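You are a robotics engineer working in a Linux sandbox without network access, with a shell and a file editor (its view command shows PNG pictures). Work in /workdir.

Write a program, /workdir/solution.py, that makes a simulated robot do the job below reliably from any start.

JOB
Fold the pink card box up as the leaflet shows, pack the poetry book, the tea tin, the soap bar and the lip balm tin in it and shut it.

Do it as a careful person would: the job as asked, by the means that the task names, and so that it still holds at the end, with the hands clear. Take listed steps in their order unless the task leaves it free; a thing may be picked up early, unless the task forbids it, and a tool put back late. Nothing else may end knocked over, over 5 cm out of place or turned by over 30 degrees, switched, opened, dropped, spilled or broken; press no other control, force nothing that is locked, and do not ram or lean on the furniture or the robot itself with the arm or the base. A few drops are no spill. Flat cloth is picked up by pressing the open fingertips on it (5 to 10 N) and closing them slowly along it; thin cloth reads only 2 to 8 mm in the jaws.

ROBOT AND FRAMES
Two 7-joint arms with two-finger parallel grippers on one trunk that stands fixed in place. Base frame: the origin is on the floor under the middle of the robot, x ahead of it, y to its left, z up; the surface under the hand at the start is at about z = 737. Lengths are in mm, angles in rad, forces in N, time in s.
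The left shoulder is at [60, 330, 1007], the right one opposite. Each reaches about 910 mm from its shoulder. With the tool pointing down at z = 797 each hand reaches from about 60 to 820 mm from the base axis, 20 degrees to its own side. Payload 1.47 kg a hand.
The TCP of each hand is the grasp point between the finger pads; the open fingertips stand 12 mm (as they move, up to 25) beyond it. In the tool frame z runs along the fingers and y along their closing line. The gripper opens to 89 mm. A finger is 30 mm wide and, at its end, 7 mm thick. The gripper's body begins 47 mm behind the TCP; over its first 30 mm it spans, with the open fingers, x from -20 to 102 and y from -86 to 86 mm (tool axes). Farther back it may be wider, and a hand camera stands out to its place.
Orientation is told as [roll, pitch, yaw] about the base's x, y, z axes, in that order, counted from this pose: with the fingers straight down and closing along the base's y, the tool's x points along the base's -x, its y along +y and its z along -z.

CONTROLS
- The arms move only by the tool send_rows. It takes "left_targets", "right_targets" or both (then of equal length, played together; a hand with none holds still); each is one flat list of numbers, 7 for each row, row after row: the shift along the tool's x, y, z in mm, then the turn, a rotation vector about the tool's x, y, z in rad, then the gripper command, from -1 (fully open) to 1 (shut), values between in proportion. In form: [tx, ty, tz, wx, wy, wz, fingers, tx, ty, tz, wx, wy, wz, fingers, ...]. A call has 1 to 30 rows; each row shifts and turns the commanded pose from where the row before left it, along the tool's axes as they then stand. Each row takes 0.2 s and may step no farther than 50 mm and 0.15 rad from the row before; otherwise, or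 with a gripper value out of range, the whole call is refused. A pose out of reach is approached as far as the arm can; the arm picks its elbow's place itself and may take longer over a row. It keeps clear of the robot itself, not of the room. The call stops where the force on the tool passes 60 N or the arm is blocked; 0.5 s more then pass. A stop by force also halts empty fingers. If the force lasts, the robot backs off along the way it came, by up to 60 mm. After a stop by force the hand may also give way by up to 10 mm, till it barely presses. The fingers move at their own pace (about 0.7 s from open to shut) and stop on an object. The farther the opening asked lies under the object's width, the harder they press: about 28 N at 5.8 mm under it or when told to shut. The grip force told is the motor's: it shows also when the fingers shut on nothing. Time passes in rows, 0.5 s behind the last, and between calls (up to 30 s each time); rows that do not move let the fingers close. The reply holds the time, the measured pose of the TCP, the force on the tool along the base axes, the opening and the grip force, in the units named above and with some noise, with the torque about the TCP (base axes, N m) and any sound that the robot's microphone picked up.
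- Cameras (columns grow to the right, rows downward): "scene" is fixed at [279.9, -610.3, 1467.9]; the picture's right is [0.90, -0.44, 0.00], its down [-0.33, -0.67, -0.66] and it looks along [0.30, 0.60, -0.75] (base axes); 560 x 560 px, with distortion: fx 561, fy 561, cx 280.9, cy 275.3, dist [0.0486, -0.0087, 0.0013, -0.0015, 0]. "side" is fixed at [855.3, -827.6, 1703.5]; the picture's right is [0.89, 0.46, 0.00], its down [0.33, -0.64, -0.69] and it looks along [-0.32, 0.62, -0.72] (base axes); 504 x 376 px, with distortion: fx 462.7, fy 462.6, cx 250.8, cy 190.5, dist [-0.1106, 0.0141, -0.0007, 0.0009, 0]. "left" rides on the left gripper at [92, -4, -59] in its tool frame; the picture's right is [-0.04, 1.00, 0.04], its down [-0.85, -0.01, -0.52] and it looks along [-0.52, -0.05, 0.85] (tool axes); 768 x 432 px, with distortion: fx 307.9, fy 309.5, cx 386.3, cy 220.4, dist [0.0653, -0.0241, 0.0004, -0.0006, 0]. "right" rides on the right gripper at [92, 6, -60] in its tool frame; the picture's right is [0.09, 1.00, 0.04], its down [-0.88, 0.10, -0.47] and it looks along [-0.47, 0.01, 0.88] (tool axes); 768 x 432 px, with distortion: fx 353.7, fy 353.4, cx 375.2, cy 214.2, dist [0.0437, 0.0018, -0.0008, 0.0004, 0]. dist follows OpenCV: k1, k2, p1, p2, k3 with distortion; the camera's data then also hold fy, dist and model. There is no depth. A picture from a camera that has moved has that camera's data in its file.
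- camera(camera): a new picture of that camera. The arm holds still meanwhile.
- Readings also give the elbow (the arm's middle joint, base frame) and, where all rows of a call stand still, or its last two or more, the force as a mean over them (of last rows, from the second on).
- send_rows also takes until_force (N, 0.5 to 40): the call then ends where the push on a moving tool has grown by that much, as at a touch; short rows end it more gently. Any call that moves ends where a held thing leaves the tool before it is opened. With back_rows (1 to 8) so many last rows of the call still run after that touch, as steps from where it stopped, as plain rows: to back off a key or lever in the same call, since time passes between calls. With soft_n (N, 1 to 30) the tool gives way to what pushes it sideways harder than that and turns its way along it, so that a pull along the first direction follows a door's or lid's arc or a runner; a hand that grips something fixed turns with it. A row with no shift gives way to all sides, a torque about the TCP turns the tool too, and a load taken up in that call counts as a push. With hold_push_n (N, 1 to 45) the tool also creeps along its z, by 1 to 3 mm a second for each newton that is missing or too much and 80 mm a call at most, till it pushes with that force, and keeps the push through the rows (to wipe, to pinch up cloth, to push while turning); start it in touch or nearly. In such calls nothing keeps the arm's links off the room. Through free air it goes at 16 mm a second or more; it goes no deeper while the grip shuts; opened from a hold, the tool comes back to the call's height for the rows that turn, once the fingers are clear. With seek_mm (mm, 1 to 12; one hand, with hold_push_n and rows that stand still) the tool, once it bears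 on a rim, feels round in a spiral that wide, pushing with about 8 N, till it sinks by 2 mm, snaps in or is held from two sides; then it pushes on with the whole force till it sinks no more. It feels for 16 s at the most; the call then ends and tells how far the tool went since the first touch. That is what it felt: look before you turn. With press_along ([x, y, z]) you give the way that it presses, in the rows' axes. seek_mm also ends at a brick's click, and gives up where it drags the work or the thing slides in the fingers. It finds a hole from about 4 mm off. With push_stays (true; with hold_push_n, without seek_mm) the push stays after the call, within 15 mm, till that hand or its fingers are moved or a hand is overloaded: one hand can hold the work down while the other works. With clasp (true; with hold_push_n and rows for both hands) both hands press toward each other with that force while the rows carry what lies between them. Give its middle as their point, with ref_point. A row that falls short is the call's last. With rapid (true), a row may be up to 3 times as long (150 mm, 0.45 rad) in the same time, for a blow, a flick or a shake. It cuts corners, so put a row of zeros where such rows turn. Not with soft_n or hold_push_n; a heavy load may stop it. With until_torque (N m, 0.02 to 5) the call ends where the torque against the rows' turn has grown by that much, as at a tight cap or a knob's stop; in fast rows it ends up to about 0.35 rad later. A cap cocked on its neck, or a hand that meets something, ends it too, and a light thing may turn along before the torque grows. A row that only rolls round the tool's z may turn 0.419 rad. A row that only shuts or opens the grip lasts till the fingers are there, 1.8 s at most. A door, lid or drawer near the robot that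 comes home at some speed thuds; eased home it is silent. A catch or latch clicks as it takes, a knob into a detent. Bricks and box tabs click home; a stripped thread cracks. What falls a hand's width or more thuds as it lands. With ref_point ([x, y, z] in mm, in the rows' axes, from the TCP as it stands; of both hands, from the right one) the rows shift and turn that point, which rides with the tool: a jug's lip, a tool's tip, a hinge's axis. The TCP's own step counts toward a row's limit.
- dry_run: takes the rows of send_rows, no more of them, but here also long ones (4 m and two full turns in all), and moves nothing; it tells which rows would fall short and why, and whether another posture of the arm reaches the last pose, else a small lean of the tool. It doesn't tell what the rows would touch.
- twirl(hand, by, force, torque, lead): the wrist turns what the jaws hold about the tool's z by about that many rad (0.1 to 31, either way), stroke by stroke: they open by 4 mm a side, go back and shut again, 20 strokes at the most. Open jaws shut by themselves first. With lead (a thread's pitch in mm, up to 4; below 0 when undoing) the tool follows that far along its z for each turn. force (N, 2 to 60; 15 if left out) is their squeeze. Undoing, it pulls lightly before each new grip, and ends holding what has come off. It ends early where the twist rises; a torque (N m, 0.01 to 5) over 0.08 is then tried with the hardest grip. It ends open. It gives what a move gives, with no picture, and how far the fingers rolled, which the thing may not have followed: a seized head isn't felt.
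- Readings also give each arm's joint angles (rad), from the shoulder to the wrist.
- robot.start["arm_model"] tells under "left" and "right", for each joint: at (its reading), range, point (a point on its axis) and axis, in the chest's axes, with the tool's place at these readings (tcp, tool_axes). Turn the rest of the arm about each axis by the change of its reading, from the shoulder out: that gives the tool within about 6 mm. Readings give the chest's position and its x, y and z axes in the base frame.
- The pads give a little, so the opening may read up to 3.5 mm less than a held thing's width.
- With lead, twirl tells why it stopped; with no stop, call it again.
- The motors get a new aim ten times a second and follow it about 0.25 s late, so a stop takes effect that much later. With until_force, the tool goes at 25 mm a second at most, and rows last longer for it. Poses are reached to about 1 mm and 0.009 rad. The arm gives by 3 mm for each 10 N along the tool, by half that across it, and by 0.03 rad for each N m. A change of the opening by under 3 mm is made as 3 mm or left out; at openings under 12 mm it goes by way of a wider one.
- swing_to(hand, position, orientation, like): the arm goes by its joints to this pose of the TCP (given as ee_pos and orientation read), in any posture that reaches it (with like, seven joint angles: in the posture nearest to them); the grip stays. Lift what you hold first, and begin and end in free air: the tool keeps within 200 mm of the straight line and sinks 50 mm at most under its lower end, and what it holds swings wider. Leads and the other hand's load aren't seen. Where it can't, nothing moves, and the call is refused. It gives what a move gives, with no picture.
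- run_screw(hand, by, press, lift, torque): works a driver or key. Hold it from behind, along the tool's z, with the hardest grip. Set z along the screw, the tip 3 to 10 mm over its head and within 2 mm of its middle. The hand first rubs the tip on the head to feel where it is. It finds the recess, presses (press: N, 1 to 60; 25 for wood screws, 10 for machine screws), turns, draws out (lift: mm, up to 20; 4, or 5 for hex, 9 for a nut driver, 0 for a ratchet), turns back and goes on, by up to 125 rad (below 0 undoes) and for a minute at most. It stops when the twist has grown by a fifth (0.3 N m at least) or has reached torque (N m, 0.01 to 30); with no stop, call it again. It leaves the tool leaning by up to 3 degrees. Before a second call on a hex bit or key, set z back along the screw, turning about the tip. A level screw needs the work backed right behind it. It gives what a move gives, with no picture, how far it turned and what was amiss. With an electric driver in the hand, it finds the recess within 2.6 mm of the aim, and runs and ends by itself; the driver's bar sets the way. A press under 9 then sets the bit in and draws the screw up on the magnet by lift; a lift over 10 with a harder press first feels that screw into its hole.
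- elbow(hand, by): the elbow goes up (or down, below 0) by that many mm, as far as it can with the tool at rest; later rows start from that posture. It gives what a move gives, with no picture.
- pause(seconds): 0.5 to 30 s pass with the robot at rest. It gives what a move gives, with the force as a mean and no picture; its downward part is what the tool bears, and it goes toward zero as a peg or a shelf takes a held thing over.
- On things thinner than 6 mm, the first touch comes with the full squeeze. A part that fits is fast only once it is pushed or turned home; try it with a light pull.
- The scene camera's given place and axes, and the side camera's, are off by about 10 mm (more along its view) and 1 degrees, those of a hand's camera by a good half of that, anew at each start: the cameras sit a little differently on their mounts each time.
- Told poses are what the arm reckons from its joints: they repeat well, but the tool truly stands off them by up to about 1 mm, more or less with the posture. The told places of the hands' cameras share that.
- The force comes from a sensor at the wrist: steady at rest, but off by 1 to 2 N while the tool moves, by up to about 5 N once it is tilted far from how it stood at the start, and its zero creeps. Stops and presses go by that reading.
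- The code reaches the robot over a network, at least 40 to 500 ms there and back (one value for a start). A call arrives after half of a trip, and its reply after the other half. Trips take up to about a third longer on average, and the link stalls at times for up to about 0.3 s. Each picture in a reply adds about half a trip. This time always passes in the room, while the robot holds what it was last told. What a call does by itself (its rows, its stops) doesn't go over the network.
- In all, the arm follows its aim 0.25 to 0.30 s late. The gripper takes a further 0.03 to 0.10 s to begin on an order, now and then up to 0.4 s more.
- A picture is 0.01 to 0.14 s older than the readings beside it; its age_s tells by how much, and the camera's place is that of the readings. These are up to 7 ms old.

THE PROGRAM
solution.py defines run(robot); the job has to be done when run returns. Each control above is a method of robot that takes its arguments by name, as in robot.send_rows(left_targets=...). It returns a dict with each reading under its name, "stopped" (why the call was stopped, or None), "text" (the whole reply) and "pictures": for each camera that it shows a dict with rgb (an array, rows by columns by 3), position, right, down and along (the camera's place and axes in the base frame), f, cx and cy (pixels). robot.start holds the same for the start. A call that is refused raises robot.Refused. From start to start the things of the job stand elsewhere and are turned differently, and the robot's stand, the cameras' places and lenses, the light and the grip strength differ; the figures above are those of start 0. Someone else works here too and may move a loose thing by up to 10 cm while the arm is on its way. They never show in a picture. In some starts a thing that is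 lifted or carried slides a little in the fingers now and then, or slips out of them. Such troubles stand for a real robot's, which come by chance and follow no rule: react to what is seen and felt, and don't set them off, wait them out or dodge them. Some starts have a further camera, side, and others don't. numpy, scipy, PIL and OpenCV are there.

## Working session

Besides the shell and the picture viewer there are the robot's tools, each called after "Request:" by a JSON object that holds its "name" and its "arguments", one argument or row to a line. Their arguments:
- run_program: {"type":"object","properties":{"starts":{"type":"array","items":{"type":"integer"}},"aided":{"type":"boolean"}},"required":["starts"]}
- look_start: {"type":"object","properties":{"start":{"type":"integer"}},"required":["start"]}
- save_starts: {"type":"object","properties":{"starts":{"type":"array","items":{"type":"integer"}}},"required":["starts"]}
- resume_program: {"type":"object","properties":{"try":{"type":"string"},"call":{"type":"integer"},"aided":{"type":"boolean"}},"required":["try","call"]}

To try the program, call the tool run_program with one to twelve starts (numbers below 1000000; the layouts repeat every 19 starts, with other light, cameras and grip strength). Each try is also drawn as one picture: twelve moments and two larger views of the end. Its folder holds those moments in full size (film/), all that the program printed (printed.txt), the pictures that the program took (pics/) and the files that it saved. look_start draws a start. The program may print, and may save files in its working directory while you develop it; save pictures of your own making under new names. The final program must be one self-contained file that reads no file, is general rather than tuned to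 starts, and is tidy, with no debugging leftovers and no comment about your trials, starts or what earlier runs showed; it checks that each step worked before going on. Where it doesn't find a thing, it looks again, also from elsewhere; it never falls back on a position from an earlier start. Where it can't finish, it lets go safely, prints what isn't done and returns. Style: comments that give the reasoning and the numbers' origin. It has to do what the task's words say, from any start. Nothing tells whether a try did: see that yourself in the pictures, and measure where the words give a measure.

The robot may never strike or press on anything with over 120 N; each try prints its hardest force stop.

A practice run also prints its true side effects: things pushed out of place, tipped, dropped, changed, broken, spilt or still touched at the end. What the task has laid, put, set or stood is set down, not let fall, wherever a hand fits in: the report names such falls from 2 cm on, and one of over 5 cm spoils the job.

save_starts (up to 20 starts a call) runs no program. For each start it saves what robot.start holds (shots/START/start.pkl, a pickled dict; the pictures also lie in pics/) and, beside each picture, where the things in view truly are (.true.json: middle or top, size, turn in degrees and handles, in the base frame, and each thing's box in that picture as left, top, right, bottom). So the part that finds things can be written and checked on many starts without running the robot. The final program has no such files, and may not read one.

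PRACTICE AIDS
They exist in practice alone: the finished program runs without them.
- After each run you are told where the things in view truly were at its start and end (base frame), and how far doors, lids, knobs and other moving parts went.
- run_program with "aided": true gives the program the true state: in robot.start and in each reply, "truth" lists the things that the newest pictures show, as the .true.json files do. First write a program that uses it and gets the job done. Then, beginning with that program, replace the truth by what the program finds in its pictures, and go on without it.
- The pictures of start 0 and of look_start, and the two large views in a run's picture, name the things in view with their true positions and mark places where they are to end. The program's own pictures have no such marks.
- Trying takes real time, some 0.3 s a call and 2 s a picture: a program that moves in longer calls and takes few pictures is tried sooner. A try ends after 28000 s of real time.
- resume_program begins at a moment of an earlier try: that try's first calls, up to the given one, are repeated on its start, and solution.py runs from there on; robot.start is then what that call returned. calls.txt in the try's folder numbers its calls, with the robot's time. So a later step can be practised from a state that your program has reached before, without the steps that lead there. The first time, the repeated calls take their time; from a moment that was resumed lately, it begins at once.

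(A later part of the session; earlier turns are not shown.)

Request:
{"name": "run_program", "arguments": {
  "starts": [2010,2011,2012,2013,2014,2015,2016,2017,2018,2019,2020,2021]
}}

```text
start 2010: the program ran to its end; ended at 933 s after 401 calls; force stops 0; side effects: none; picture: runs/068_start2010/film.png
truly, at the start (base frame, mm): pink card box middle [525.0, 21.0, 744.0], turned -93.0 degrees; poetry book middle [435.0, 258.0, 750.0], turned 151.0 degrees; pink card box inside top [526.0, 21.0, 745.0], turned -93.0 degrees; tea tin middle [629.0, -237.0, 751.0], turned -144.0 degrees; soap bar middle [463.0, -213.0, 752.0], turned 84.0 degrees; lip balm tin middle [664.0, 220.0, 751.0], turned 99.0 degrees; pink card box right front ear middle [441.0, -103.0, 744.0], turned to -0.0 degrees (shut 90.0, open 0.0); pink card box right side middle [518.0, -107.0, 744.0], turned to 0.0 degrees (shut 90.0, open 0.0); pink card box left front ear middle [453.0, 152.0, 744.0], turned to -0.0 degrees (shut 90.0, open 0.0); pink card box right back ear middle [593.0, -111.0, 744.0], turned to 0.0 degrees (shut 90.0, open 0.0); pink card box front wall middle [449.0, 24.0, 744.0], turned to -0.0 degrees (shut 90.0, open 0.0); pink card box wall top middle [424.0, 25.0, 744.0], turned to -0.0 degrees (shut 90.0, open 0.0); pink card box inner wall middle [400.0, 27.0, 744.0], turned to -0.0 degrees (shut 90.0, open 0.0); pink card box left side middle [531.0, 149.0, 744.0], turned to 0.0 degrees (shut 90.0, open 0.0); pink card box back wall middle [600.0, 17.0, 744.0], turned to -0.0 degrees (shut 90.0, open 0.0); pink card box left back ear middle [606.0, 145.0, 744.0], turned to 0.0 degrees (shut 90.0, open 0.0)
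truly, at the end (base frame, mm): pink card box middle [413.0, 52.0, 744.0], turned -88.0 degrees; poetry book middle [420.0, 34.0, 753.0], turned 92.0 degrees; pink card box inside top [415.0, 53.0, 745.0], turned -88.0 degrees; soap bar middle [414.0, 120.0, 755.0], turned -88.0 degrees; lip balm tin middle [418.0, -16.0, 754.0], turned 24.0 degrees; pink card box right lid wing middle [421.0, -48.0, 772.0], turned to 93.1 degrees (shut 90.0, open 0.0); pink card box left lid wing middle [414.0, 155.0, 772.0], turned to 90.3 degrees (shut 90.0, open 0.0); pink card box right side middle [416.0, -54.0, 765.0], turned to 89.7 degrees (shut 90.0, open 0.0); pink card box left side middle [409.0, 159.0, 765.0], turned to 90.5 degrees (shut 90.0, open 0.0); pink card box right back ear middle [466.0, -28.0, 765.0], turned to 89.3 degrees (shut 90.0, open 0.0); pink card box left back ear middle [461.0, 136.0, 765.0], turned to 89.4 degrees (shut 90.0, open 0.0); pink card box right front ear middle [365.0, -29.0, 765.0], turned to 89.5 degrees (shut 90.0, open 0.0); pink card box left front ear middle [359.0, 130.0, 765.0], turned to 89.6 degrees (shut 90.0, open 0.0); pink card box lid middle [420.0, 53.0, 787.0], turned to 92.4 degrees (shut 90.0, open 0.0); pink card box back wall middle [468.0, 54.0, 765.0], turned to 87.0 degrees (shut 90.0, open 0.0); pink card box wall top middle [362.0, 51.0, 787.0], turned to 94.0 degrees (shut 90.0, open 0.0)
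truly, parts that move: pink card box right front ear turns from 90 (shut) to 0 (open) degrees: -0 at the start, -47.2 to 154.7 on the way, 89.5 at the end; pink card box right side turns from 90 (shut) to 0 (open) degrees: 0 at the start, 0 to 151.2 on the way, 89.7 at the end; pink card box left front ear turns from 90 (shut) to 0 (open) degrees: -0 at the start, -61.8 to 154.9 on the way, 89.6 at the end; pink card box right back ear turns from 90 (shut) to 0 (open) degrees: 0 at the start, -47.1 to 152.3 on the way, 89.3 at the end; pink card box front wall turns from 90 (shut) to 0 (open) degrees: -0 at the start, -0 to 90.6 on the way, 89.4 at the end; pink card box wall top turns from 90 (shut) to 0 (open) degrees: -0 at the start, -1 to 98.6 on the way, 94 at the end; pink card box inner wall turns from 90 (shut) to 0 (open) degrees: -0 at the start, -0.8 to 108.3 on the way, 85 at the end; pink card box left side turns from 90 (shut) to 0 (open) degrees: 0 at the start, 0 to 155.4 on the way, 90.5 at the end
The box is folded, packed and shut.

start 2011: the program ran to its end; ended at 969 s after 395 calls; force stops 0; side effects: none; picture: runs/068_start2011/film.png
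truly, at the start (base frame, mm): pink card box middle [410.0, -15.0, 748.0], turned -97.0 degrees; poetry book middle [679.0, 282.0, 755.0], turned -56.0 degrees; pink card box inside top [411.0, -15.0, 749.0], turned -97.0 degrees; tea tin middle [362.0, -319.0, 755.0], turned -170.0 degrees; soap bar middle [491.0, -261.0, 756.0], turned 80.0 degrees; lip balm tin middle [614.0, 164.0, 755.0], turned -125.0 degrees; pink card box right side middle [394.0, -142.0, 748.0], turned to 0.0 degrees (shut 90.0, open 0.0); pink card box right back ear middle [469.0, -151.0, 748.0], turned to 0.0 degrees (shut 90.0, open 0.0); pink card box left side middle [425.0, 112.0, 748.0], turned to 0.0 degrees (shut 90.0, open 0.0); pink card box right front ear middle [317.0, -133.0, 748.0], turned to -0.0 degrees (shut 90.0, open 0.0); pink card box left back ear middle [500.0, 103.0, 748.0], turned to 0.0 degrees (shut 90.0, open 0.0); pink card box right lid wing middle [543.0, -150.0, 748.0], turned to 0.0 degrees (shut 90.0, open 0.0); pink card box left front ear middle [348.0, 121.0, 748.0], turned to -0.0 degrees (shut 90.0, open 0.0); pink card box left lid wing middle [572.0, 83.0, 748.0], turned to 0.0 degrees (shut 90.0, open 0.0); small bulb middle [428.0, -412.0, 773.0], turned -119.0 degrees; pink card box back wall middle [485.0, -24.0, 748.0], turned to -0.0 degrees (shut 90.0, open 0.0)
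truly, at the end (base frame, mm): pink card box middle [403.0, -27.0, 748.0], turned -94.0 degrees; poetry book middle [408.0, -49.0, 758.0], turned 86.0 degrees; pink card box inside top [405.0, -27.0, 749.0], turned -94.0 degrees; tea tin middle [414.0, -2.0, 758.0], turned -94.0 degrees; soap bar middle [411.0, 41.0, 759.0], turned -94.0 degrees; lip balm tin middle [401.0, -97.0, 758.0], turned -154.0 degrees; pink card box left lid wing middle [415.0, 73.0, 776.0], turned to 92.7 degrees (shut 90.0, open 0.0); pink card box right lid wing middle [401.0, -129.0, 776.0], turned to 92.1 degrees (shut 90.0, open 0.0); pink card box left side middle [411.0, 79.0, 769.0], turned to 90.7 degrees (shut 90.0, open 0.0); pink card box right side middle [396.0, -133.0, 769.0], turned to 90.1 degrees (shut 90.0, open 0.0); pink card box right back ear middle [449.0, -113.0, 769.0], turned to 89.3 degrees (shut 90.0, open 0.0); pink card box left back ear middle [460.0, 51.0, 769.0], turned to 89.4 degrees (shut 90.0, open 0.0); pink card box left front ear middle [358.0, 55.0, 769.0], turned to 89.6 degrees (shut 90.0, open 0.0); pink card box right front ear middle [347.0, -103.0, 769.0], turned to 89.5 degrees (shut 90.0, open 0.0); pink card box lid middle [411.0, -28.0, 791.0], turned to 92.7 degrees (shut 90.0, open 0.0); pink card box back wall middle [459.0, -31.0, 769.0], turned to 87.0 degrees (shut 90.0, open 0.0)
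truly, parts that move: pink card box right side turns from 90 (shut) to 0 (open) degrees: 0 at the start, 0 to 151.8 on the way, 90.1 at the end; pink card box right back ear turns from 90 (shut) to 0 (open) degrees: 0 at the start, -49.3 to 151.3 on the way, 89.3 at the end; pink card box left side turns from 90 (shut) to 0 (open) degrees: 0 at the start, 0 to 151.9 on the way, 90.7 at the end; pink card box right front ear turns from 90 (shut) to 0 (open) degrees: -0 at the start, -49.3 to 153.3 on the way, 89.5 at the end; pink card box left back ear turns from 90 (shut) to 0 (open) degrees: 0 at the start, -49.8 to 151.1 on the way, 89.4 at the end; pink card box right lid wing turns from 90 (shut) to 0 (open) degrees: 0 at the start, 0 to 155.8 on the way, 92.1 at the end; pink card box left front ear turns from 90 (shut) to 0 (open) degrees: -0 at the start, -49.9 to 153.7 on the way, 89.6 at the end; pink card box left lid wing turns from 90 (shut) to 0 (open) degrees: 0 at the start, 0 to 157 on the way, 92.7 at the end
The box is folded, packed and shut.

start 2012: the program ran to its end; ended at 946 s after 394 calls; force stops 0; side effects: none; picture: runs/068_start2012/film.png
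truly, at the start (base frame, mm): pink card box middle [496.0, 6.0, 735.0], turned -76.0 degrees; poetry book middle [474.0, 285.0, 742.0], turned 43.0 degrees; pink card box inside top [497.0, 6.0, 737.0], turned -76.0 degrees; tea tin middle [437.0, -294.0, 743.0], turned -135.0 degrees; soap bar middle [406.0, 245.0, 743.0], turned -167.0 degrees; lip balm tin middle [561.0, -242.0, 742.0], turned -43.0 degrees; pink card box right front ear middle [452.0, -137.0, 735.0], turned to -0.0 degrees (shut 90.0, open 0.0); pink card box right side middle [527.0, -119.0, 735.0], turned to 0.0 degrees (shut 90.0, open 0.0); pink card box wall top middle [398.0, -19.0, 735.0], turned to -0.0 degrees (shut 90.0, open 0.0); pink card box inner wall middle [375.0, -25.0, 735.0], turned to -0.0 degrees (shut 90.0, open 0.0); pink card box front wall middle [422.0, -13.0, 735.0], turned to -0.0 degrees (shut 90.0, open 0.0); pink card box right back ear middle [600.0, -100.0, 735.0], turned to 0.0 degrees (shut 90.0, open 0.0); pink card box left front ear middle [389.0, 111.0, 735.0], turned to -0.0 degrees (shut 90.0, open 0.0); pink card box left side middle [464.0, 130.0, 735.0], turned to 0.0 degrees (shut 90.0, open 0.0); battery cover middle [446.0, -423.0, 744.0], turned -126.0 degrees; pink card box back wall middle [569.0, 24.0, 735.0], turned to -0.0 degrees (shut 90.0, open 0.0)
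truly, at the end (base frame, mm): pink card box middle [398.0, 17.0, 735.0], turned -88.0 degrees; poetry book middle [406.0, -6.0, 745.0], turned -88.0 degrees; pink card box inside top [399.0, 17.0, 737.0], turned -88.0 degrees; tea tin middle [404.0, 43.0, 746.0], turned -88.0 degrees; soap bar middle [397.0, 85.0, 746.0], turned 92.0 degrees; lip balm tin middle [404.0, -50.0, 745.0], turned 45.0 degrees; pink card box right lid wing middle [407.0, -84.0, 763.0], turned to 92.5 degrees (shut 90.0, open 0.0); pink card box left lid wing middle [398.0, 118.0, 763.0], turned to 91.6 degrees (shut 90.0, open 0.0); pink card box right side middle [402.0, -90.0, 757.0], turned to 90.4 degrees (shut 90.0, open 0.0); pink card box left side middle [393.0, 123.0, 757.0], turned to 90.1 degrees (shut 90.0, open 0.0); pink card box right back ear middle [452.0, -63.0, 756.0], turned to 89.4 degrees (shut 90.0, open 0.0); pink card box left back ear middle [445.0, 101.0, 757.0], turned to 89.3 degrees (shut 90.0, open 0.0); pink card box right front ear middle [350.0, -65.0, 756.0], turned to 89.6 degrees (shut 90.0, open 0.0); pink card box left front ear middle [343.0, 94.0, 757.0], turned to 89.5 degrees (shut 90.0, open 0.0); pink card box lid middle [405.0, 17.0, 778.0], turned to 93.1 degrees (shut 90.0, open 0.0); pink card box wall top middle [347.0, 14.0, 778.0], turned to 94.9 degrees (shut 90.0, open 0.0)
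truly, parts that move: pink card box right front ear turns from 90 (shut) to 0 (open) degrees: -0 at the start, -48.1 to 153.6 on the way, 89.6 at the end; pink card box right side turns from 90 (shut) to 0 (open) degrees: 0 at the start, 0 to 151.5 on the way, 90.4 at the end; pink card box wall top turns from 90 (shut) to 0 (open) degrees: -0 at the start, -1.9 to 99.3 on the way, 94.9 at the end; pink card box inner wall turns from 90 (shut) to 0 (open) degrees: -0 at the start, -0.9 to 109.2 on the way, 84.2 at the end; pink card box front wall turns from 90 (shut) to 0 (open) degrees: -0 at the start, -0 to 90.8 on the way, 89.3 at the end; pink card box right back ear turns from 90 (shut) to 0 (open) degrees: 0 at the start, -48.1 to 151 on the way, 89.4 at the end; pink card box left front ear turns from 90 (shut) to 0 (open) degrees: -0 at the start, -50.9 to 156.1 on the way, 89.5 at the end; pink card box left side turns from 90 (shut) to 0 (open) degrees: 0 at the start, 0 to 152.2 on the way, 90.1 at the end
The box is folded, packed and shut.

start 2013: the program ran to its end; ended at 1068 s after 451 calls; force stops 0; side effects: none; picture: runs/068_start2013/film.png
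truly, at the start (base frame, mm): pink card box middle [474.0, 68.0, 749.0], turned 156.0 degrees; poetry book middle [353.0, 274.0, 757.0], turned -130.0 degrees; pink card box inside top [473.0, 66.0, 750.0], turned 156.0 degrees; tea tin middle [607.0, -157.0, 757.0], turned -115.0 degrees; soap bar middle [435.0, -212.0, 756.0], turned 70.0 degrees; lip balm tin middle [340.0, 378.0, 756.0], turned -46.0 degrees; pink card box lid middle [414.0, -66.0, 749.0], turned to -0.0 degrees (shut 90.0, open 0.0); pink card box left lid wing middle [520.0, -116.0, 749.0], turned to 0.0 degrees (shut 90.0, open 0.0); pink card box back wall middle [443.0, -1.0, 749.0], turned to -0.0 degrees (shut 90.0, open 0.0); pink card box lid flap middle [387.0, -126.0, 749.0], turned to 0.0 degrees (shut 90.0, open 0.0); pink card box left back ear middle [560.0, -53.0, 749.0], turned to 0.0 degrees (shut 90.0, open 0.0); pink card box right lid wing middle [306.0, -20.0, 749.0], turned to 0.0 degrees (shut 90.0, open 0.0); pink card box left side middle [591.0, 16.0, 749.0], turned to 0.0 degrees (shut 90.0, open 0.0); pink card box right back ear middle [327.0, 51.0, 749.0], turned to 0.0 degrees (shut 90.0, open 0.0); pink card box right front ear middle [389.0, 191.0, 749.0], turned to -0.0 degrees (shut 90.0, open 0.0); pink card box front wall middle [505.0, 137.0, 749.0], turned to -0.0 degrees (shut 90.0, open 0.0)
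truly, at the end (base frame, mm): pink card box middle [370.0, 69.0, 749.0], turned -88.0 degrees; poetry book middle [375.0, 50.0, 760.0], turned 92.0 degrees; pink card box inside top [372.0, 69.0, 750.0], turned -88.0 degrees; tea tin middle [374.0, 94.0, 760.0], turned -88.0 degrees; soap bar middle [373.0, 135.0, 759.0], turned -88.0 degrees; lip balm tin middle [376.0, 2.0, 759.0], turned -146.0 degrees; pink card box right lid wing middle [378.0, -32.0, 779.0], turned to 93.6 degrees (shut 90.0, open 0.0); pink card box left lid wing middle [371.0, 170.0, 779.0], turned to 93.6 degrees (shut 90.0, open 0.0); pink card box right side middle [374.0, -37.0, 771.0], turned to 90.6 degrees (shut 90.0, open 0.0); pink card box left side middle [366.0, 175.0, 771.0], turned to 90.5 degrees (shut 90.0, open 0.0); pink card box right back ear middle [424.0, -11.0, 770.0], turned to 89.4 degrees (shut 90.0, open 0.0); pink card box left back ear middle [418.0, 153.0, 770.0], turned to 89.3 degrees (shut 90.0, open 0.0); pink card box right front ear middle [322.0, -12.0, 770.0], turned to 89.6 degrees (shut 90.0, open 0.0); pink card box left front ear middle [316.0, 146.0, 770.0], turned to 89.6 degrees (shut 90.0, open 0.0); pink card box lid middle [378.0, 69.0, 794.0], turned to 90.4 degrees (shut 90.0, open 0.0); pink card box back wall middle [425.0, 71.0, 771.0], turned to 86.8 degrees (shut 90.0, open 0.0)
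truly, parts that move: pink card box lid turns from 90 (shut) to 0 (open) degrees: -0 at the start, -0.1 to 90.5 on the way, 90.4 at the end; pink card box left lid wing turns from 90 (shut) to 0 (open) degrees: 0 at the start, 0 to 158.5 on the way, 93.6 at the end; pink card box back wall turns from 90 (shut) to 0 (open) degrees: -0 at the start, -0.1 to 90.7 on the way, 86.8 at the end; pink card box lid flap turns from 90 (shut) to 0 (open) degrees: 0 at the start, 0 to 117.1 on the way, 88.5 at the end; pink card box left back ear turns from 90 (shut) to 0 (open) degrees: 0 at the start, -53.1 to 153 on the way, 89.3 at the end; pink card box right lid wing turns from 90 (shut) to 0 (open) degrees: 0 at the start, 0 to 158.6 on the way, 93.6 at the end; pink card box left side turns from 90 (shut) to 0 (open) degrees: 0 at the start, 0 to 152.8 on the way, 90.5 at the end; pink card box right back ear turns from 90 (shut) to 0 (open) degrees: 0 at the start, -54.9 to 152.1 on the way, 89.4 at the end
The box is folded, packed and shut.

start 2014: the program ran to its end; ended at 1143 s after 435 calls; force stops 0; side effects: none; picture: runs/068_start2014/film.png
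truly, at the start (base frame, mm): pink card box middle [551.0, -74.0, 739.0], turned -82.0 degrees; poetry book middle [671.0, 244.0, 745.0], turned -51.0 degrees; pink card box inside top [553.0, -73.0, 740.0], turned -82.0 degrees; tea tin middle [458.0, -300.0, 747.0], turned -13.0 degrees; soap bar middle [406.0, 211.0, 746.0], turned 9.0 degrees; lip balm tin middle [625.0, -289.0, 746.0], turned 123.0 degrees; pink card box right front ear middle [493.0, -212.0, 739.0], turned to -0.0 degrees (shut 90.0, open 0.0); pink card box inner wall middle [427.0, -92.0, 739.0], turned to -0.0 degrees (shut 90.0, open 0.0); pink card box wall top middle [451.0, -89.0, 739.0], turned to -0.0 degrees (shut 90.0, open 0.0); pink card box front wall middle [476.0, -85.0, 739.0], turned to -0.0 degrees (shut 90.0, open 0.0); pink card box right side middle [570.0, -200.0, 739.0], turned to 0.0 degrees (shut 90.0, open 0.0); pink card box left front ear middle [455.0, 41.0, 739.0], turned to -0.0 degrees (shut 90.0, open 0.0); pink card box left side middle [532.0, 53.0, 739.0], turned to 0.0 degrees (shut 90.0, open 0.0); pink card box right back ear middle [644.0, -189.0, 739.0], turned to 0.0 degrees (shut 90.0, open 0.0); pink card box left back ear middle [606.0, 64.0, 739.0], turned to 0.0 degrees (shut 90.0, open 0.0); pink card box back wall middle [626.0, -62.0, 739.0], turned to -0.0 degrees (shut 90.0, open 0.0)
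truly, at the end (base frame, mm): pink card box middle [402.0, -34.0, 739.0], turned -91.0 degrees; poetry book middle [409.0, -56.0, 748.0], turned -91.0 degrees; pink card box inside top [404.0, -34.0, 740.0], turned -91.0 degrees; tea tin middle [412.0, -8.0, 750.0], turned 89.0 degrees; soap bar middle [407.0, 34.0, 749.0], turned -91.0 degrees; lip balm tin middle [404.0, -103.0, 749.0], turned -157.0 degrees; pink card box left lid wing middle [409.0, 67.0, 766.0], turned to 94.1 degrees (shut 90.0, open 0.0); pink card box right lid wing middle [405.0, -135.0, 766.0], turned to 93.8 degrees (shut 90.0, open 0.0); pink card box left side middle [404.0, 72.0, 761.0], turned to 90.2 degrees (shut 90.0, open 0.0); pink card box right side middle [400.0, -140.0, 761.0], turned to 90.3 degrees (shut 90.0, open 0.0); pink card box left back ear middle [454.0, 47.0, 760.0], turned to 89.4 degrees (shut 90.0, open 0.0); pink card box right back ear middle [452.0, -117.0, 760.0], turned to 89.4 degrees (shut 90.0, open 0.0); pink card box left front ear middle [353.0, 46.0, 760.0], turned to 89.6 degrees (shut 90.0, open 0.0); pink card box right front ear middle [350.0, -112.0, 760.0], turned to 89.6 degrees (shut 90.0, open 0.0); pink card box lid middle [409.0, -34.0, 782.0], turned to 93.2 degrees (shut 90.0, open 0.0); pink card box back wall middle [457.0, -35.0, 761.0], turned to 87.1 degrees (shut 90.0, open 0.0)
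truly, parts that move: pink card box right front ear turns from 90 (shut) to 0 (open) degrees: -0 at the start, -46.2 to 153.6 on the way, 89.6 at the end; pink card box inner wall turns from 90 (shut) to 0 (open) degrees: -0 at the start, -0.5 to 108 on the way, 84.2 at the end; pink card box wall top turns from 90 (shut) to 0 (open) degrees: -0 at the start, -0.8 to 98.6 on the way, 94.9 at the end; pink card box front wall turns from 90 (shut) to 0 (open) degrees: -0 at the start, -0 to 90.6 on the way, 89.4 at the end; pink card box right side turns from 90 (shut) to 0 (open) degrees: 0 at the start, 0 to 151 on the way, 90.3 at the end; pink card box left front ear turns from 90 (shut) to 0 (open) degrees: -0 at the start, -55.8 to 151.8 on the way, 89.6 at the end; pink card box left side turns from 90 (shut) to 0 (open) degrees: 0 at the start, 0 to 153.6 on the way, 90.2 at the end; pink card box right back ear turns from 90 (shut) to 0 (open) degrees: 0 at the start, -46.1 to 151.5 on the way, 89.4 at the end
The box is folded, packed and shut.

start 2015: the program ran to its end; ended at 1012 s after 473 calls; force stops 0; side effects: none; picture: runs/068_start2015/film.png
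truly, at the start (base frame, mm): pink card box middle [471.0, -55.0, 742.0], turned 109.0 degrees; poetry book middle [381.0, 177.0, 748.0], turned -137.0 degrees; pink card box inside top [470.0, -55.0, 743.0], turned 109.0 degrees; tea tin middle [553.0, -366.0, 750.0], turned -37.0 degrees; soap bar middle [293.0, 94.0, 749.0], turned 171.0 degrees; lip balm tin middle [442.0, -281.0, 749.0], turned -56.0 degrees; pink card box right side middle [430.0, 67.0, 742.0], turned to 0.0 degrees (shut 90.0, open 0.0); pink card box right front ear middle [504.0, 92.0, 742.0], turned to -0.0 degrees (shut 90.0, open 0.0); pink card box right back ear middle [359.0, 42.0, 742.0], turned to 0.0 degrees (shut 90.0, open 0.0); pink card box right lid wing middle [293.0, 8.0, 742.0], turned to 0.0 degrees (shut 90.0, open 0.0); pink card box front wall middle [543.0, -30.0, 742.0], turned to -0.0 degrees (shut 90.0, open 0.0); pink card box wall top middle [567.0, -22.0, 742.0], turned to -0.0 degrees (shut 90.0, open 0.0); pink card box inner wall middle [590.0, -14.0, 742.0], turned to -0.0 degrees (shut 90.0, open 0.0); pink card box left lid wing middle [369.0, -214.0, 742.0], turned to 0.0 degrees (shut 90.0, open 0.0); pink card box back wall middle [400.0, -79.0, 742.0], turned to -0.0 degrees (shut 90.0, open 0.0); pink card box left back ear middle [442.0, -200.0, 742.0], turned to 0.0 degrees (shut 90.0, open 0.0)
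truly, at the end (base frame, mm): pink card box middle [380.0, -56.0, 742.0], turned -93.0 degrees; poetry book middle [386.0, -75.0, 751.0], turned -93.0 degrees; pink card box inside top [381.0, -56.0, 743.0], turned -93.0 degrees; tea tin middle [385.0, -31.0, 753.0], turned 87.0 degrees; soap bar middle [388.0, 13.0, 752.0], turned 87.0 degrees; lip balm tin middle [379.0, -122.0, 752.0], turned 30.0 degrees; pink card box left lid wing middle [390.0, 45.0, 770.0], turned to 92.5 degrees (shut 90.0, open 0.0); pink card box right lid wing middle [379.0, -157.0, 770.0], turned to 92.7 degrees (shut 90.0, open 0.0); pink card box left side middle [385.0, 50.0, 763.0], turned to 90.3 degrees (shut 90.0, open 0.0); pink card box right side middle [374.0, -162.0, 763.0], turned to 90.4 degrees (shut 90.0, open 0.0); pink card box left back ear middle [435.0, 23.0, 763.0], turned to 89.4 degrees (shut 90.0, open 0.0); pink card box right back ear middle [426.0, -140.0, 763.0], turned to 89.4 degrees (shut 90.0, open 0.0); pink card box left front ear middle [333.0, 26.0, 763.0], turned to 89.6 degrees (shut 90.0, open 0.0); pink card box right front ear middle [325.0, -132.0, 763.0], turned to 89.6 degrees (shut 90.0, open 0.0); pink card box lid middle [387.0, -56.0, 785.0], turned to 92.8 degrees (shut 90.0, open 0.0); pink card box back wall middle [435.0, -59.0, 763.0], turned to 87.0 degrees (shut 90.0, open 0.0)
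truly, parts that move: pink card box right side turns from 90 (shut) to 0 (open) degrees: 0 at the start, 0 to 151.3 on the way, 90.4 at the end; pink card box right front ear turns from 90 (shut) to 0 (open) degrees: -0 at the start, -47.6 to 153.2 on the way, 89.6 at the end; pink card box right back ear turns from 90 (shut) to 0 (open) degrees: 0 at the start, -47.5 to 152.2 on the way, 89.4 at the end; pink card box right lid wing turns from 90 (shut) to 0 (open) degrees: 0 at the start, 0 to 157.4 on the way, 92.7 at the end; pink card box front wall turns from 90 (shut) to 0 (open) degrees: -0 at the start, -0 to 90.7 on the way, 89.4 at the end; pink card box wall top turns from 90 (shut) to 0 (open) degrees: -0 at the start, -0 to 98.7 on the way, 94.8 at the end; pink card box inner wall turns from 90 (shut) to 0 (open) degrees: -0 at the start, -0 to 108.6 on the way, 84.2 at the end; pink card box left lid wing turns from 90 (shut) to 0 (open) degrees: 0 at the start, 0 to 157.2 on the way, 92.5 at the end
The box is folded, packed and shut.

start 2016: the program ran to its end; ended at 434 s after 192 calls; force stops 3, the hardest at 88 N; side effects: none; picture: runs/068_start2016/film.png
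truly, at the start (base frame, mm): pink card box middle [437.0, 129.0, 751.0], turned -78.0 degrees; poetry book middle [642.0, 313.0, 758.0], turned -55.0 degrees; pink card box inside top [439.0, 129.0, 753.0], turned -78.0 degrees; tea tin middle [487.0, 374.0, 759.0], turned -73.0 degrees; soap bar middle [357.0, -180.0, 759.0], turned -139.0 degrees; lip balm tin middle [524.0, -132.0, 758.0], turned -84.0 degrees; pink card box right front ear middle [387.0, -12.0, 751.0], turned to -0.0 degrees (shut 90.0, open 0.0); pink card box right side middle [464.0, 4.0, 751.0], turned to 0.0 degrees (shut 90.0, open 0.0); pink card box left front ear middle [335.0, 238.0, 751.0], turned to -0.0 degrees (shut 90.0, open 0.0); pink card box left side middle [411.0, 255.0, 751.0], turned to 0.0 degrees (shut 90.0, open 0.0); pink card box left back ear middle [484.0, 270.0, 751.0], turned to 0.0 degrees (shut 90.0, open 0.0); pink card box right back ear middle [537.0, 19.0, 751.0], turned to 0.0 degrees (shut 90.0, open 0.0); pink card box front wall middle [363.0, 113.0, 751.0], turned to -0.0 degrees (shut 90.0, open 0.0); pink card box wall top middle [339.0, 108.0, 751.0], turned to -0.0 degrees (shut 90.0, open 0.0); pink card box inner wall middle [315.0, 103.0, 751.0], turned to -0.0 degrees (shut 90.0, open 0.0); pink card box left lid wing middle [558.0, 275.0, 751.0], turned to 0.0 degrees (shut 90.0, open 0.0)
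truly, at the end (base frame, mm): pink card box middle [433.0, 65.0, 751.0], turned -85.0 degrees; poetry book middle [642.0, 313.0, 758.0], turned -55.0 degrees; pink card box inside top [435.0, 65.0, 753.0], turned -85.0 degrees; tea tin middle [487.0, 374.0, 759.0], turned -73.0 degrees; soap bar middle [357.0, -180.0, 759.0], turned -139.0 degrees; lip balm tin middle [524.0, -132.0, 758.0], turned -84.0 degrees; pink card box left side middle [423.0, 172.0, 773.0], turned to 87.4 degrees (shut 90.0, open 0.0); pink card box inner wall middle [371.0, 59.0, 800.0], turned to 72.5 degrees (shut 90.0, open 0.0); pink card box right side middle [443.0, -42.0, 773.0], turned to 87.1 degrees (shut 90.0, open 0.0); pink card box left back ear middle [477.0, 152.0, 774.0], turned to 86.7 degrees (shut 90.0, open 0.0); pink card box right front ear middle [389.0, -20.0, 774.0], turned to 87.0 degrees (shut 90.0, open 0.0); pink card box left front ear middle [374.0, 140.0, 774.0], turned to 87.2 degrees (shut 90.0, open 0.0); pink card box right back ear middle [493.0, -13.0, 774.0], turned to 86.2 degrees (shut 90.0, open 0.0); pink card box wall top middle [352.0, 57.0, 788.0], turned to 32.5 degrees (shut 90.0, open 0.0); pink card box front wall middle [366.0, 58.0, 768.0], turned to 51.4 degrees (shut 90.0, open 0.0); pink card box back wall middle [509.0, 72.0, 751.0], turned to 0.0 degrees (shut 90.0, open 0.0)
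truly, parts that move: pink card box right front ear turns from 90 (shut) to 0 (open) degrees: -0 at the start, -48.4 to 153.1 on the way, 87 at the end; pink card box right side turns from 90 (shut) to 0 (open) degrees: 0 at the start, 0 to 151.6 on the way, 87.1 at the end; pink card box left front ear turns from 90 (shut) to 0 (open) degrees: -0 at the start, -48.6 to 152.9 on the way, 87.2 at the end; pink card box left side turns from 90 (shut) to 0 (open) degrees: 0 at the start, 0 to 151.6 on the way, 87.4 at the end; pink card box left back ear turns from 90 (shut) to 0 (open) degrees: 0 at the start, -48.5 to 153.6 on the way, 86.7 at the end; pink card box right back ear turns from 90 (shut) to 0 (open) degrees: 0 at the start, -48.4 to 152.1 on the way, 86.2 at the end; pink card box front wall turns from 90 (shut) to 0 (open) degrees: -0 at the start, -0 to 90.7 on the way, 51.4 at the end; pink card box wall top turns from 90 (shut) to 0 (open) degrees: -0 at the start, -0.1 to 59.7 on the way, 32.5 at the end
Gave up, as a hand does not reach its place. Not done: roll the inner wall in, fold the back wall up, fold the right wing, fold the left wing, fold the flap, set the box on its floor, pack the soap bar, pack the tea tin, pack the poetry book, pack the lip balm tin, shut the lid

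start 2017: the program ran to its end; ended at 964 s after 465 calls; force stops 0; side effects: none; picture: runs/068_start2017/film.png
truly, at the start (base frame, mm): pink card box middle [594.0, -76.0, 743.0], turned -86.0 degrees; poetry book middle [645.0, -257.0, 750.0], turned -92.0 degrees; pink card box inside top [596.0, -76.0, 745.0], turned -86.0 degrees; tea tin middle [439.0, 213.0, 751.0], turned 22.0 degrees; soap bar middle [557.0, -270.0, 751.0], turned -61.0 degrees; lip balm tin middle [581.0, 238.0, 751.0], turned 17.0 degrees; pink card box right front ear middle [525.0, -209.0, 743.0], turned to -0.0 degrees (shut 90.0, open 0.0); pink card box right side middle [603.0, -204.0, 743.0], turned to 0.0 degrees (shut 90.0, open 0.0); pink card box inner wall middle [469.0, -85.0, 743.0], turned to -0.0 degrees (shut 90.0, open 0.0); pink card box wall top middle [494.0, -83.0, 743.0], turned to -0.0 degrees (shut 90.0, open 0.0); pink card box front wall middle [518.0, -81.0, 743.0], turned to -0.0 degrees (shut 90.0, open 0.0); pink card box left front ear middle [507.0, 46.0, 743.0], turned to -0.0 degrees (shut 90.0, open 0.0); battery cover middle [497.0, -502.0, 752.0], turned -75.0 degrees; pink card box right back ear middle [678.0, -198.0, 743.0], turned to 0.0 degrees (shut 90.0, open 0.0); small bulb middle [646.0, -475.0, 767.0], turned -114.0 degrees; pink card box left side middle [585.0, 52.0, 743.0], turned to 0.0 degrees (shut 90.0, open 0.0)
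truly, at the end (base frame, mm): pink card box middle [462.0, 68.0, 743.0], turned -85.0 degrees; poetry book middle [468.0, 49.0, 753.0], turned -84.0 degrees; pink card box inside top [464.0, 68.0, 745.0], turned -85.0 degrees; tea tin middle [463.0, 95.0, 754.0], turned -85.0 degrees; soap bar middle [459.0, 135.0, 754.0], turned 95.0 degrees; lip balm tin middle [472.0, 3.0, 754.0], turned -109.0 degrees; pink card box left lid wing middle [457.0, 170.0, 771.0], turned to 91.0 degrees (shut 90.0, open 0.0); pink card box right lid wing middle [476.0, -33.0, 771.0], turned to 91.7 degrees (shut 90.0, open 0.0); pink card box right side middle [472.0, -38.0, 765.0], turned to 89.3 degrees (shut 90.0, open 0.0); pink card box left side middle [452.0, 174.0, 765.0], turned to 90.1 degrees (shut 90.0, open 0.0); pink card box left back ear middle [505.0, 154.0, 765.0], turned to 89.3 degrees (shut 90.0, open 0.0); pink card box right back ear middle [520.0, -9.0, 765.0], turned to 89.3 degrees (shut 90.0, open 0.0); pink card box right front ear middle [418.0, -16.0, 765.0], turned to 89.5 degrees (shut 90.0, open 0.0); pink card box left front ear middle [404.0, 142.0, 765.0], turned to 89.5 degrees (shut 90.0, open 0.0); pink card box lid middle [469.0, 69.0, 786.0], turned to 93.0 degrees (shut 90.0, open 0.0); pink card box back wall middle [517.0, 73.0, 765.0], turned to 87.0 degrees (shut 90.0, open 0.0)
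truly, parts that move: pink card box right front ear turns from 90 (shut) to 0 (open) degrees: -0 at the start, -42.6 to 153.8 on the way, 89.5 at the end; pink card box right side turns from 90 (shut) to 0 (open) degrees: 0 at the start, 0 to 150 on the way, 89.3 at the end; pink card box inner wall turns from 90 (shut) to 0 (open) degrees: -0 at the start, -1.2 to 108.1 on the way, 87.7 at the end; pink card box wall top turns from 90 (shut) to 0 (open) degrees: -0 at the start, -1.3 to 98.7 on the way, 91.4 at the end; pink card box front wall turns from 90 (shut) to 0 (open) degrees: -0 at the start, -0.1 to 90.8 on the way, 89.3 at the end; pink card box left front ear turns from 90 (shut) to 0 (open) degrees: -0 at the start, -37.4 to 155.6 on the way, 89.5 at the end; pink card box right back ear turns from 90 (shut) to 0 (open) degrees: 0 at the start, -42.5 to 152.2 on the way, 89.3 at the end; pink card box left side turns from 90 (shut) to 0 (open) degrees: 0 at the start, 0 to 148.8 on the way, 90.1 at the end
The box is folded, packed and shut.

start 2018: the program ran to its end; ended at 905 s after 444 calls; force stops 0; side effects: none; picture: runs/068_start2018/film.png
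truly, at the start (base frame, mm): pink card box middle [435.0, 70.0, 736.0], turned -113.0 degrees; poetry book middle [458.0, -167.0, 743.0], turned -122.0 degrees; pink card box inside top [436.0, 69.0, 738.0], turned -113.0 degrees; tea tin middle [408.0, 299.0, 744.0], turned 49.0 degrees; soap bar middle [575.0, -262.0, 744.0], turned 122.0 degrees; lip balm tin middle [287.0, 251.0, 744.0], turned 115.0 degrees; pink card box right lid wing middle [527.0, -96.0, 736.0], turned to 0.0 degrees (shut 90.0, open 0.0); pink card box right back ear middle [455.0, -77.0, 736.0], turned to 0.0 degrees (shut 90.0, open 0.0); pink card box right side middle [385.0, -48.0, 736.0], turned to 0.0 degrees (shut 90.0, open 0.0); pink card box lid middle [570.0, 13.0, 736.0], turned to -0.0 degrees (shut 90.0, open 0.0); pink card box lid flap middle [631.0, -12.0, 736.0], turned to 0.0 degrees (shut 90.0, open 0.0); pink card box back wall middle [505.0, 41.0, 736.0], turned to -0.0 degrees (shut 90.0, open 0.0); lamp stem middle [568.0, -367.0, 794.0], turned -86.0 degrees; battery middle [524.0, -371.0, 752.0], turned -86.0 degrees; battery middle [486.0, -373.0, 752.0], turned -86.0 degrees; small bulb middle [442.0, -377.0, 759.0], turned -86.0 degrees
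truly, at the end (base frame, mm): pink card box middle [403.0, 53.0, 736.0], turned -87.0 degrees; poetry book middle [412.0, 28.0, 746.0], turned -88.0 degrees; pink card box inside top [405.0, 53.0, 738.0], turned -87.0 degrees; tea tin middle [409.0, 75.0, 747.0], turned -88.0 degrees; soap bar middle [406.0, 120.0, 747.0], turned -88.0 degrees; lip balm tin middle [411.0, -18.0, 747.0], turned 43.0 degrees; pink card box right lid wing middle [413.0, -48.0, 764.0], turned to 93.0 degrees (shut 90.0, open 0.0); pink card box left lid wing middle [403.0, 155.0, 764.0], turned to 89.5 degrees (shut 90.0, open 0.0); pink card box right side middle [409.0, -53.0, 758.0], turned to 89.6 degrees (shut 90.0, open 0.0); pink card box left side middle [398.0, 160.0, 758.0], turned to 90.2 degrees (shut 90.0, open 0.0); pink card box right back ear middle [458.0, -26.0, 758.0], turned to 89.3 degrees (shut 90.0, open 0.0); pink card box left back ear middle [450.0, 138.0, 758.0], turned to 89.3 degrees (shut 90.0, open 0.0); pink card box right front ear middle [356.0, -29.0, 758.0], turned to 89.5 degrees (shut 90.0, open 0.0); pink card box left front ear middle [349.0, 130.0, 758.0], turned to 89.5 degrees (shut 90.0, open 0.0); pink card box lid middle [410.0, 54.0, 779.0], turned to 93.2 degrees (shut 90.0, open 0.0); pink card box back wall middle [458.0, 56.0, 758.0], turned to 87.0 degrees (shut 90.0, open 0.0)
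truly, parts that move: pink card box right lid wing turns from 90 (shut) to 0 (open) degrees: 0 at the start, 0 to 158.5 on the way, 93 at the end; pink card box right back ear turns from 90 (shut) to 0 (open) degrees: 0 at the start, -54 to 152.5 on the way, 89.3 at the end; pink card box right side turns from 90 (shut) to 0 (open) degrees: 0 at the start, 0 to 153.1 on the way, 89.6 at the end; pink card box lid turns from 90 (shut) to 0 (open) degrees: -0 at the start, -0 to 93.2 on the way, 93.2 at the end; pink card box lid flap turns from 90 (shut) to 0 (open) degrees: 0 at the start, 0 to 113 on the way, 86.2 at the end; pink card box back wall turns from 90 (shut) to 0 (open) degrees: -0 at the start, -0.2 to 90.6 on the way, 87 at the end; pink card box inner wall turns from 90 (shut) to 0 (open) degrees: -0 at the start, -0 to 109.3 on the way, 86.7 at the end; pink card box wall top turns from 90 (shut) to 0 (open) degrees: -0 at the start, -0 to 97.6 on the way, 92.4 at the end
The box is folded, packed and shut.

start 2019: the program ran to its end; ended at 828 s after 383 calls; force stops 0; side effects: none; picture: runs/068_start2019/film.png
truly, at the start (base frame, mm): pink card box middle [409.0, 73.0, 742.0], turned -75.0 degrees; poetry book middle [432.0, -162.0, 748.0], turned 66.0 degrees; pink card box inside top [411.0, 73.0, 743.0], turned -75.0 degrees; tea tin middle [550.0, 352.0, 749.0], turned -125.0 degrees; soap bar middle [542.0, -181.0, 749.0], turned -103.0 degrees; lip balm tin middle [395.0, 289.0, 749.0], turned 175.0 degrees; pink card box left back ear middle [449.0, 215.0, 742.0], turned to 0.0 degrees (shut 90.0, open 0.0); pink card box left lid wing middle [523.0, 224.0, 742.0], turned to 0.0 degrees (shut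 90.0, open 0.0); pink card box left side middle [377.0, 197.0, 742.0], turned to 0.0 degrees (shut 90.0, open 0.0); pink card box right side middle [442.0, -51.0, 742.0], turned to 0.0 degrees (shut 90.0, open 0.0); pink card box right front ear middle [366.0, -71.0, 742.0], turned to -0.0 degrees (shut 90.0, open 0.0); pink card box right back ear middle [514.0, -32.0, 742.0], turned to 0.0 degrees (shut 90.0, open 0.0); pink card box left front ear middle [301.0, 177.0, 742.0], turned to -0.0 degrees (shut 90.0, open 0.0); small bulb middle [484.0, -325.0, 765.0], turned -135.0 degrees; pink card box back wall middle [482.0, 92.0, 742.0], turned to -0.0 degrees (shut 90.0, open 0.0); pink card box right lid wing middle [583.0, -3.0, 742.0], turned to 0.0 degrees (shut 90.0, open 0.0)
truly, at the end (base frame, mm): pink card box middle [403.0, 58.0, 742.0], turned -84.0 degrees; pink card box inside top [405.0, 58.0, 743.0], turned -84.0 degrees; tea tin middle [408.0, 83.0, 752.0], turned 97.0 degrees; soap bar middle [399.0, 125.0, 752.0], turned 97.0 degrees; lip balm tin middle [413.0, -6.0, 752.0], turned 100.0 degrees; pink card box right lid wing middle [419.0, -42.0, 769.0], turned to 92.6 degrees (shut 90.0, open 0.0); pink card box left lid wing middle [396.0, 159.0, 769.0], turned to 92.3 degrees (shut 90.0, open 0.0); pink card box right side middle [415.0, -48.0, 763.0], turned to 89.8 degrees (shut 90.0, open 0.0); pink card box left side middle [391.0, 164.0, 763.0], turned to 89.9 degrees (shut 90.0, open 0.0); pink card box right back ear middle [463.0, -18.0, 763.0], turned to 89.3 degrees (shut 90.0, open 0.0); pink card box left back ear middle [444.0, 145.0, 763.0], turned to 89.3 degrees (shut 90.0, open 0.0); pink card box left front ear middle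 [343.0, 131.0, 763.0], turned to 89.5 degrees (shut 90.0, open 0.0); pink card box lid middle [410.0, 59.0, 785.0], turned to 93.0 degrees (shut 90.0, open 0.0); pink card box back wall middle [458.0, 64.0, 763.0], turned to 87.0 degrees (shut 90.0, open 0.0); pink card box wall top middle [352.0, 52.0, 785.0], turned to 94.8 degrees (shut 90.0, open 0.0); pink card box lid flap middle [360.0, 53.0, 767.0], turned to 86.3 degrees (shut 90.0, open 0.0)
truly, parts that move: pink card box left back ear turns from 90 (shut) to 0 (open) degrees: 0 at the start, -55.5 to 154.6 on the way, 89.3 at the end; pink card box left lid wing turns from 90 (shut) to 0 (open) degrees: 0 at the start, 0 to 157.2 on the way, 92.3 at the end; pink card box left side turns from 90 (shut) to 0 (open) degrees: 0 at the start, 0 to 153.5 on the way, 89.9 at the end; pink card box right side turns from 90 (shut) to 0 (open) degrees: 0 at the start, 0 to 148.9 on the way, 89.8 at the end; pink card box right front ear turns from 90 (shut) to 0 (open) degrees: -0 at the start, -37.8 to 152.5 on the way, 89.5 at the end; pink card box right back ear turns from 90 (shut) to 0 (open) degrees: 0 at the start, -37.8 to 150.9 on the way, 89.3 at the end; pink card box left front ear turns from 90 (shut) to 0 (open) degrees: -0 at the start, -55.5 to 154 on the way, 89.5 at the end; pink card box back wall turns from 90 (shut) to 0 (open) degrees: -0 at the start, -0.1 to 90.6 on the way, 87 at the end
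The box is folded, packed and shut.

start 2020: the program ran to its end; ended at 974 s after 472 calls; force stops 0; side effects: none; picture: runs/068_start2020/film.png
truly, at the start (base frame, mm): pink card box middle [529.0, -1.0, 733.0], turned 101.0 degrees; poetry book middle [481.0, -230.0, 740.0], turned -77.0 degrees; pink card box inside top [527.0, -1.0, 734.0], turned 101.0 degrees; tea tin middle [648.0, 235.0, 741.0], turned -51.0 degrees; soap bar middle [513.0, 287.0, 741.0], turned -55.0 degrees; lip balm tin middle [572.0, -203.0, 740.0], turned -77.0 degrees; pink card box left back ear middle [479.0, -141.0, 733.0], turned to 0.0 degrees (shut 90.0, open 0.0); pink card box left lid wing middle [405.0, -144.0, 733.0], turned to 0.0 degrees (shut 90.0, open 0.0); pink card box left side middle [553.0, -127.0, 733.0], turned to 0.0 degrees (shut 90.0, open 0.0); pink card box back wall middle [454.0, -15.0, 733.0], turned to -0.0 degrees (shut 90.0, open 0.0); pink card box lid middle [385.0, -29.0, 733.0], turned to -0.0 degrees (shut 90.0, open 0.0); pink card box lid flap middle [320.0, -41.0, 733.0], turned to 0.0 degrees (shut 90.0, open 0.0); pink card box right back ear middle [431.0, 111.0, 733.0], turned to 0.0 degrees (shut 90.0, open 0.0); pink card box right side middle [505.0, 125.0, 733.0], turned to 0.0 degrees (shut 90.0, open 0.0); pink card box right lid wing middle [361.0, 86.0, 733.0], turned to 0.0 degrees (shut 90.0, open 0.0); pink card box left front ear middle [630.0, -112.0, 733.0], turned to -0.0 degrees (shut 90.0, open 0.0)
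truly, at the end (base frame, mm): pink card box middle [403.0, 32.0, 733.0], turned -90.0 degrees; poetry book middle [409.0, 10.0, 743.0], turned -90.0 degrees; pink card box inside top [405.0, 32.0, 734.0], turned -90.0 degrees; tea tin middle [410.0, 58.0, 744.0], turned -90.0 degrees; soap bar middle [403.0, 100.0, 744.0], turned 90.0 degrees; lip balm tin middle [406.0, -37.0, 743.0], turned 5.0 degrees; pink card box right lid wing middle [407.0, -69.0, 761.0], turned to 92.5 degrees (shut 90.0, open 0.0); pink card box left lid wing middle [408.0, 133.0, 761.0], turned to 92.6 degrees (shut 90.0, open 0.0); pink card box right side middle [402.0, -74.0, 755.0], turned to 91.3 degrees (shut 90.0, open 0.0); pink card box left side middle [404.0, 138.0, 755.0], turned to 90.5 degrees (shut 90.0, open 0.0); pink card box left back ear middle [454.0, 114.0, 754.0], turned to 89.4 degrees (shut 90.0, open 0.0); pink card box right back ear middle [454.0, -50.0, 754.0], turned to 89.4 degrees (shut 90.0, open 0.0); pink card box right front ear middle [352.0, -47.0, 754.0], turned to 89.6 degrees (shut 90.0, open 0.0); pink card box left front ear middle [353.0, 112.0, 754.0], turned to 89.6 degrees (shut 90.0, open 0.0); pink card box lid middle [410.0, 32.0, 776.0], turned to 93.0 degrees (shut 90.0, open 0.0); pink card box back wall middle [458.0, 32.0, 755.0], turned to 87.0 degrees (shut 90.0, open 0.0)
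truly, parts that move: pink card box left back ear turns from 90 (shut) to 0 (open) degrees: 0 at the start, -47.7 to 153.6 on the way, 89.4 at the end; pink card box left lid wing turns from 90 (shut) to 0 (open) degrees: 0 at the start, 0 to 157.3 on the way, 92.6 at the end; pink card box left side turns from 90 (shut) to 0 (open) degrees: 0 at the start, 0 to 151.4 on the way, 90.5 at the end; pink card box back wall turns from 90 (shut) to 0 (open) degrees: -0 at the start, -0.1 to 90.6 on the way, 87 at the end; pink card box lid turns from 90 (shut) to 0 (open) degrees: -0 at the start, -0 to 93 on the way, 93 at the end; pink card box lid flap turns from 90 (shut) to 0 (open) degrees: 0 at the start, 0 to 113.8 on the way, 86.4 at the end; pink card box right back ear turns from 90 (shut) to 0 (open) degrees: 0 at the start, -55.7 to 152 on the way, 89.4 at the end; pink card box right side turns from 90 (shut) to 0 (open) degrees: 0 at the start, 0 to 153.5 on the way, 91.3 at the end
The box is folded, packed and shut.

start 2021: the program ran to its end; ended at 953 s after 460 calls; force stops 0; side effects: none; picture: runs/068_start2021/film.png
truly, at the start (base frame, mm): pink card box middle [507.0, -36.0, 742.0], turned 161.0 degrees; poetry book middle [445.0, -321.0, 749.0], turned 70.0 degrees; pink card box inside top [506.0, -38.0, 743.0], turned 161.0 degrees; tea tin middle [482.0, 175.0, 750.0], turned -41.0 degrees; soap bar middle [388.0, 292.0, 748.0], turned 3.0 degrees; lip balm tin middle [302.0, -151.0, 749.0], turned -167.0 degrees; pink card box left lid wing middle [569.0, -215.0, 742.0], turned to 0.0 degrees (shut 90.0, open 0.0); pink card box lid flap middle [438.0, -237.0, 742.0], turned to 0.0 degrees (shut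 90.0, open 0.0); pink card box lid middle [459.0, -175.0, 742.0], turned to -0.0 degrees (shut 90.0, open 0.0); pink card box left back ear middle [603.0, -149.0, 742.0], turned to 0.0 degrees (shut 90.0, open 0.0); pink card box back wall middle [482.0, -108.0, 742.0], turned to -0.0 degrees (shut 90.0, open 0.0); small bulb middle [510.0, -498.0, 767.0], turned -101.0 degrees; pink card box right front ear middle [411.0, 79.0, 742.0], turned to -0.0 degrees (shut 90.0, open 0.0); battery middle [557.0, -507.0, 759.0], turned -101.0 degrees; pink card box left side middle [628.0, -78.0, 742.0], turned to 0.0 degrees (shut 90.0, open 0.0); battery middle [596.0, -515.0, 759.0], turned -101.0 degrees
truly, at the end (base frame, mm): pink card box middle [405.0, -49.0, 742.0], turned -95.0 degrees; poetry book middle [407.0, -74.0, 752.0], turned 85.0 degrees; pink card box inside top [406.0, -50.0, 743.0], turned -95.0 degrees; tea tin middle [414.0, -28.0, 753.0], turned -95.0 degrees; soap bar middle [412.0, 19.0, 751.0], turned -95.0 degrees; lip balm tin middle [398.0, -121.0, 752.0], turned -93.0 degrees; pink card box left lid wing middle [419.0, 51.0, 770.0], turned to 91.9 degrees (shut 90.0, open 0.0); pink card box right lid wing middle [400.0, -151.0, 770.0], turned to 91.0 degrees (shut 90.0, open 0.0); pink card box left side middle [414.0, 57.0, 763.0], turned to 90.1 degrees (shut 90.0, open 0.0); pink card box right side middle [395.0, -155.0, 763.0], turned to 90.8 degrees (shut 90.0, open 0.0); pink card box left back ear middle [463.0, 28.0, 763.0], turned to 89.3 degrees (shut 90.0, open 0.0); pink card box right back ear middle [448.0, -135.0, 763.0], turned to 89.4 degrees (shut 90.0, open 0.0); pink card box left front ear middle [361.0, 34.0, 763.0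], turned to 89.5 degrees (shut 90.0, open 0.0); pink card box right front ear middle [347.0, -124.0, 763.0], turned to 89.6 degrees (shut 90.0, open 0.0); pink card box lid middle [412.0, -50.0, 785.0], turned to 92.5 degrees (shut 90.0, open 0.0); pink card box back wall middle [460.0, -54.0, 763.0], turned to 87.0 degrees (shut 90.0, open 0.0)
truly, parts that move: pink card box left lid wing turns from 90 (shut) to 0 (open) degrees: 0 at the start, 0 to 156.2 on the way, 91.9 at the end; pink card box lid flap turns from 90 (shut) to 0 (open) degrees: 0 at the start, 0 to 110 on the way, 86.8 at the end; pink card box lid turns from 90 (shut) to 0 (open) degrees: -0 at the start, -0 to 92.5 on the way, 92.5 at the end; pink card box left back ear turns from 90 (shut) to 0 (open) degrees: 0 at the start, -47 to 151.9 on the way, 89.3 at the end; pink card box back wall turns from 90 (shut) to 0 (open) degrees: -0 at the start, -0.1 to 90.6 on the way, 87 at the end; pink card box right front ear turns from 90 (shut) to 0 (open) degrees: -0 at the start, -52.3 to 151.6 on the way, 89.6 at the end; pink card box left side turns from 90 (shut) to 0 (open) degrees: 0 at the start, 0 to 151.2 on the way, 90.1 at the end; pink card box right lid wing turns from 90 (shut) to 0 (open) degrees: 0 at the start, 0 to 154.5 on the way, 91 at the end
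The box is folded, packed and shut.
```

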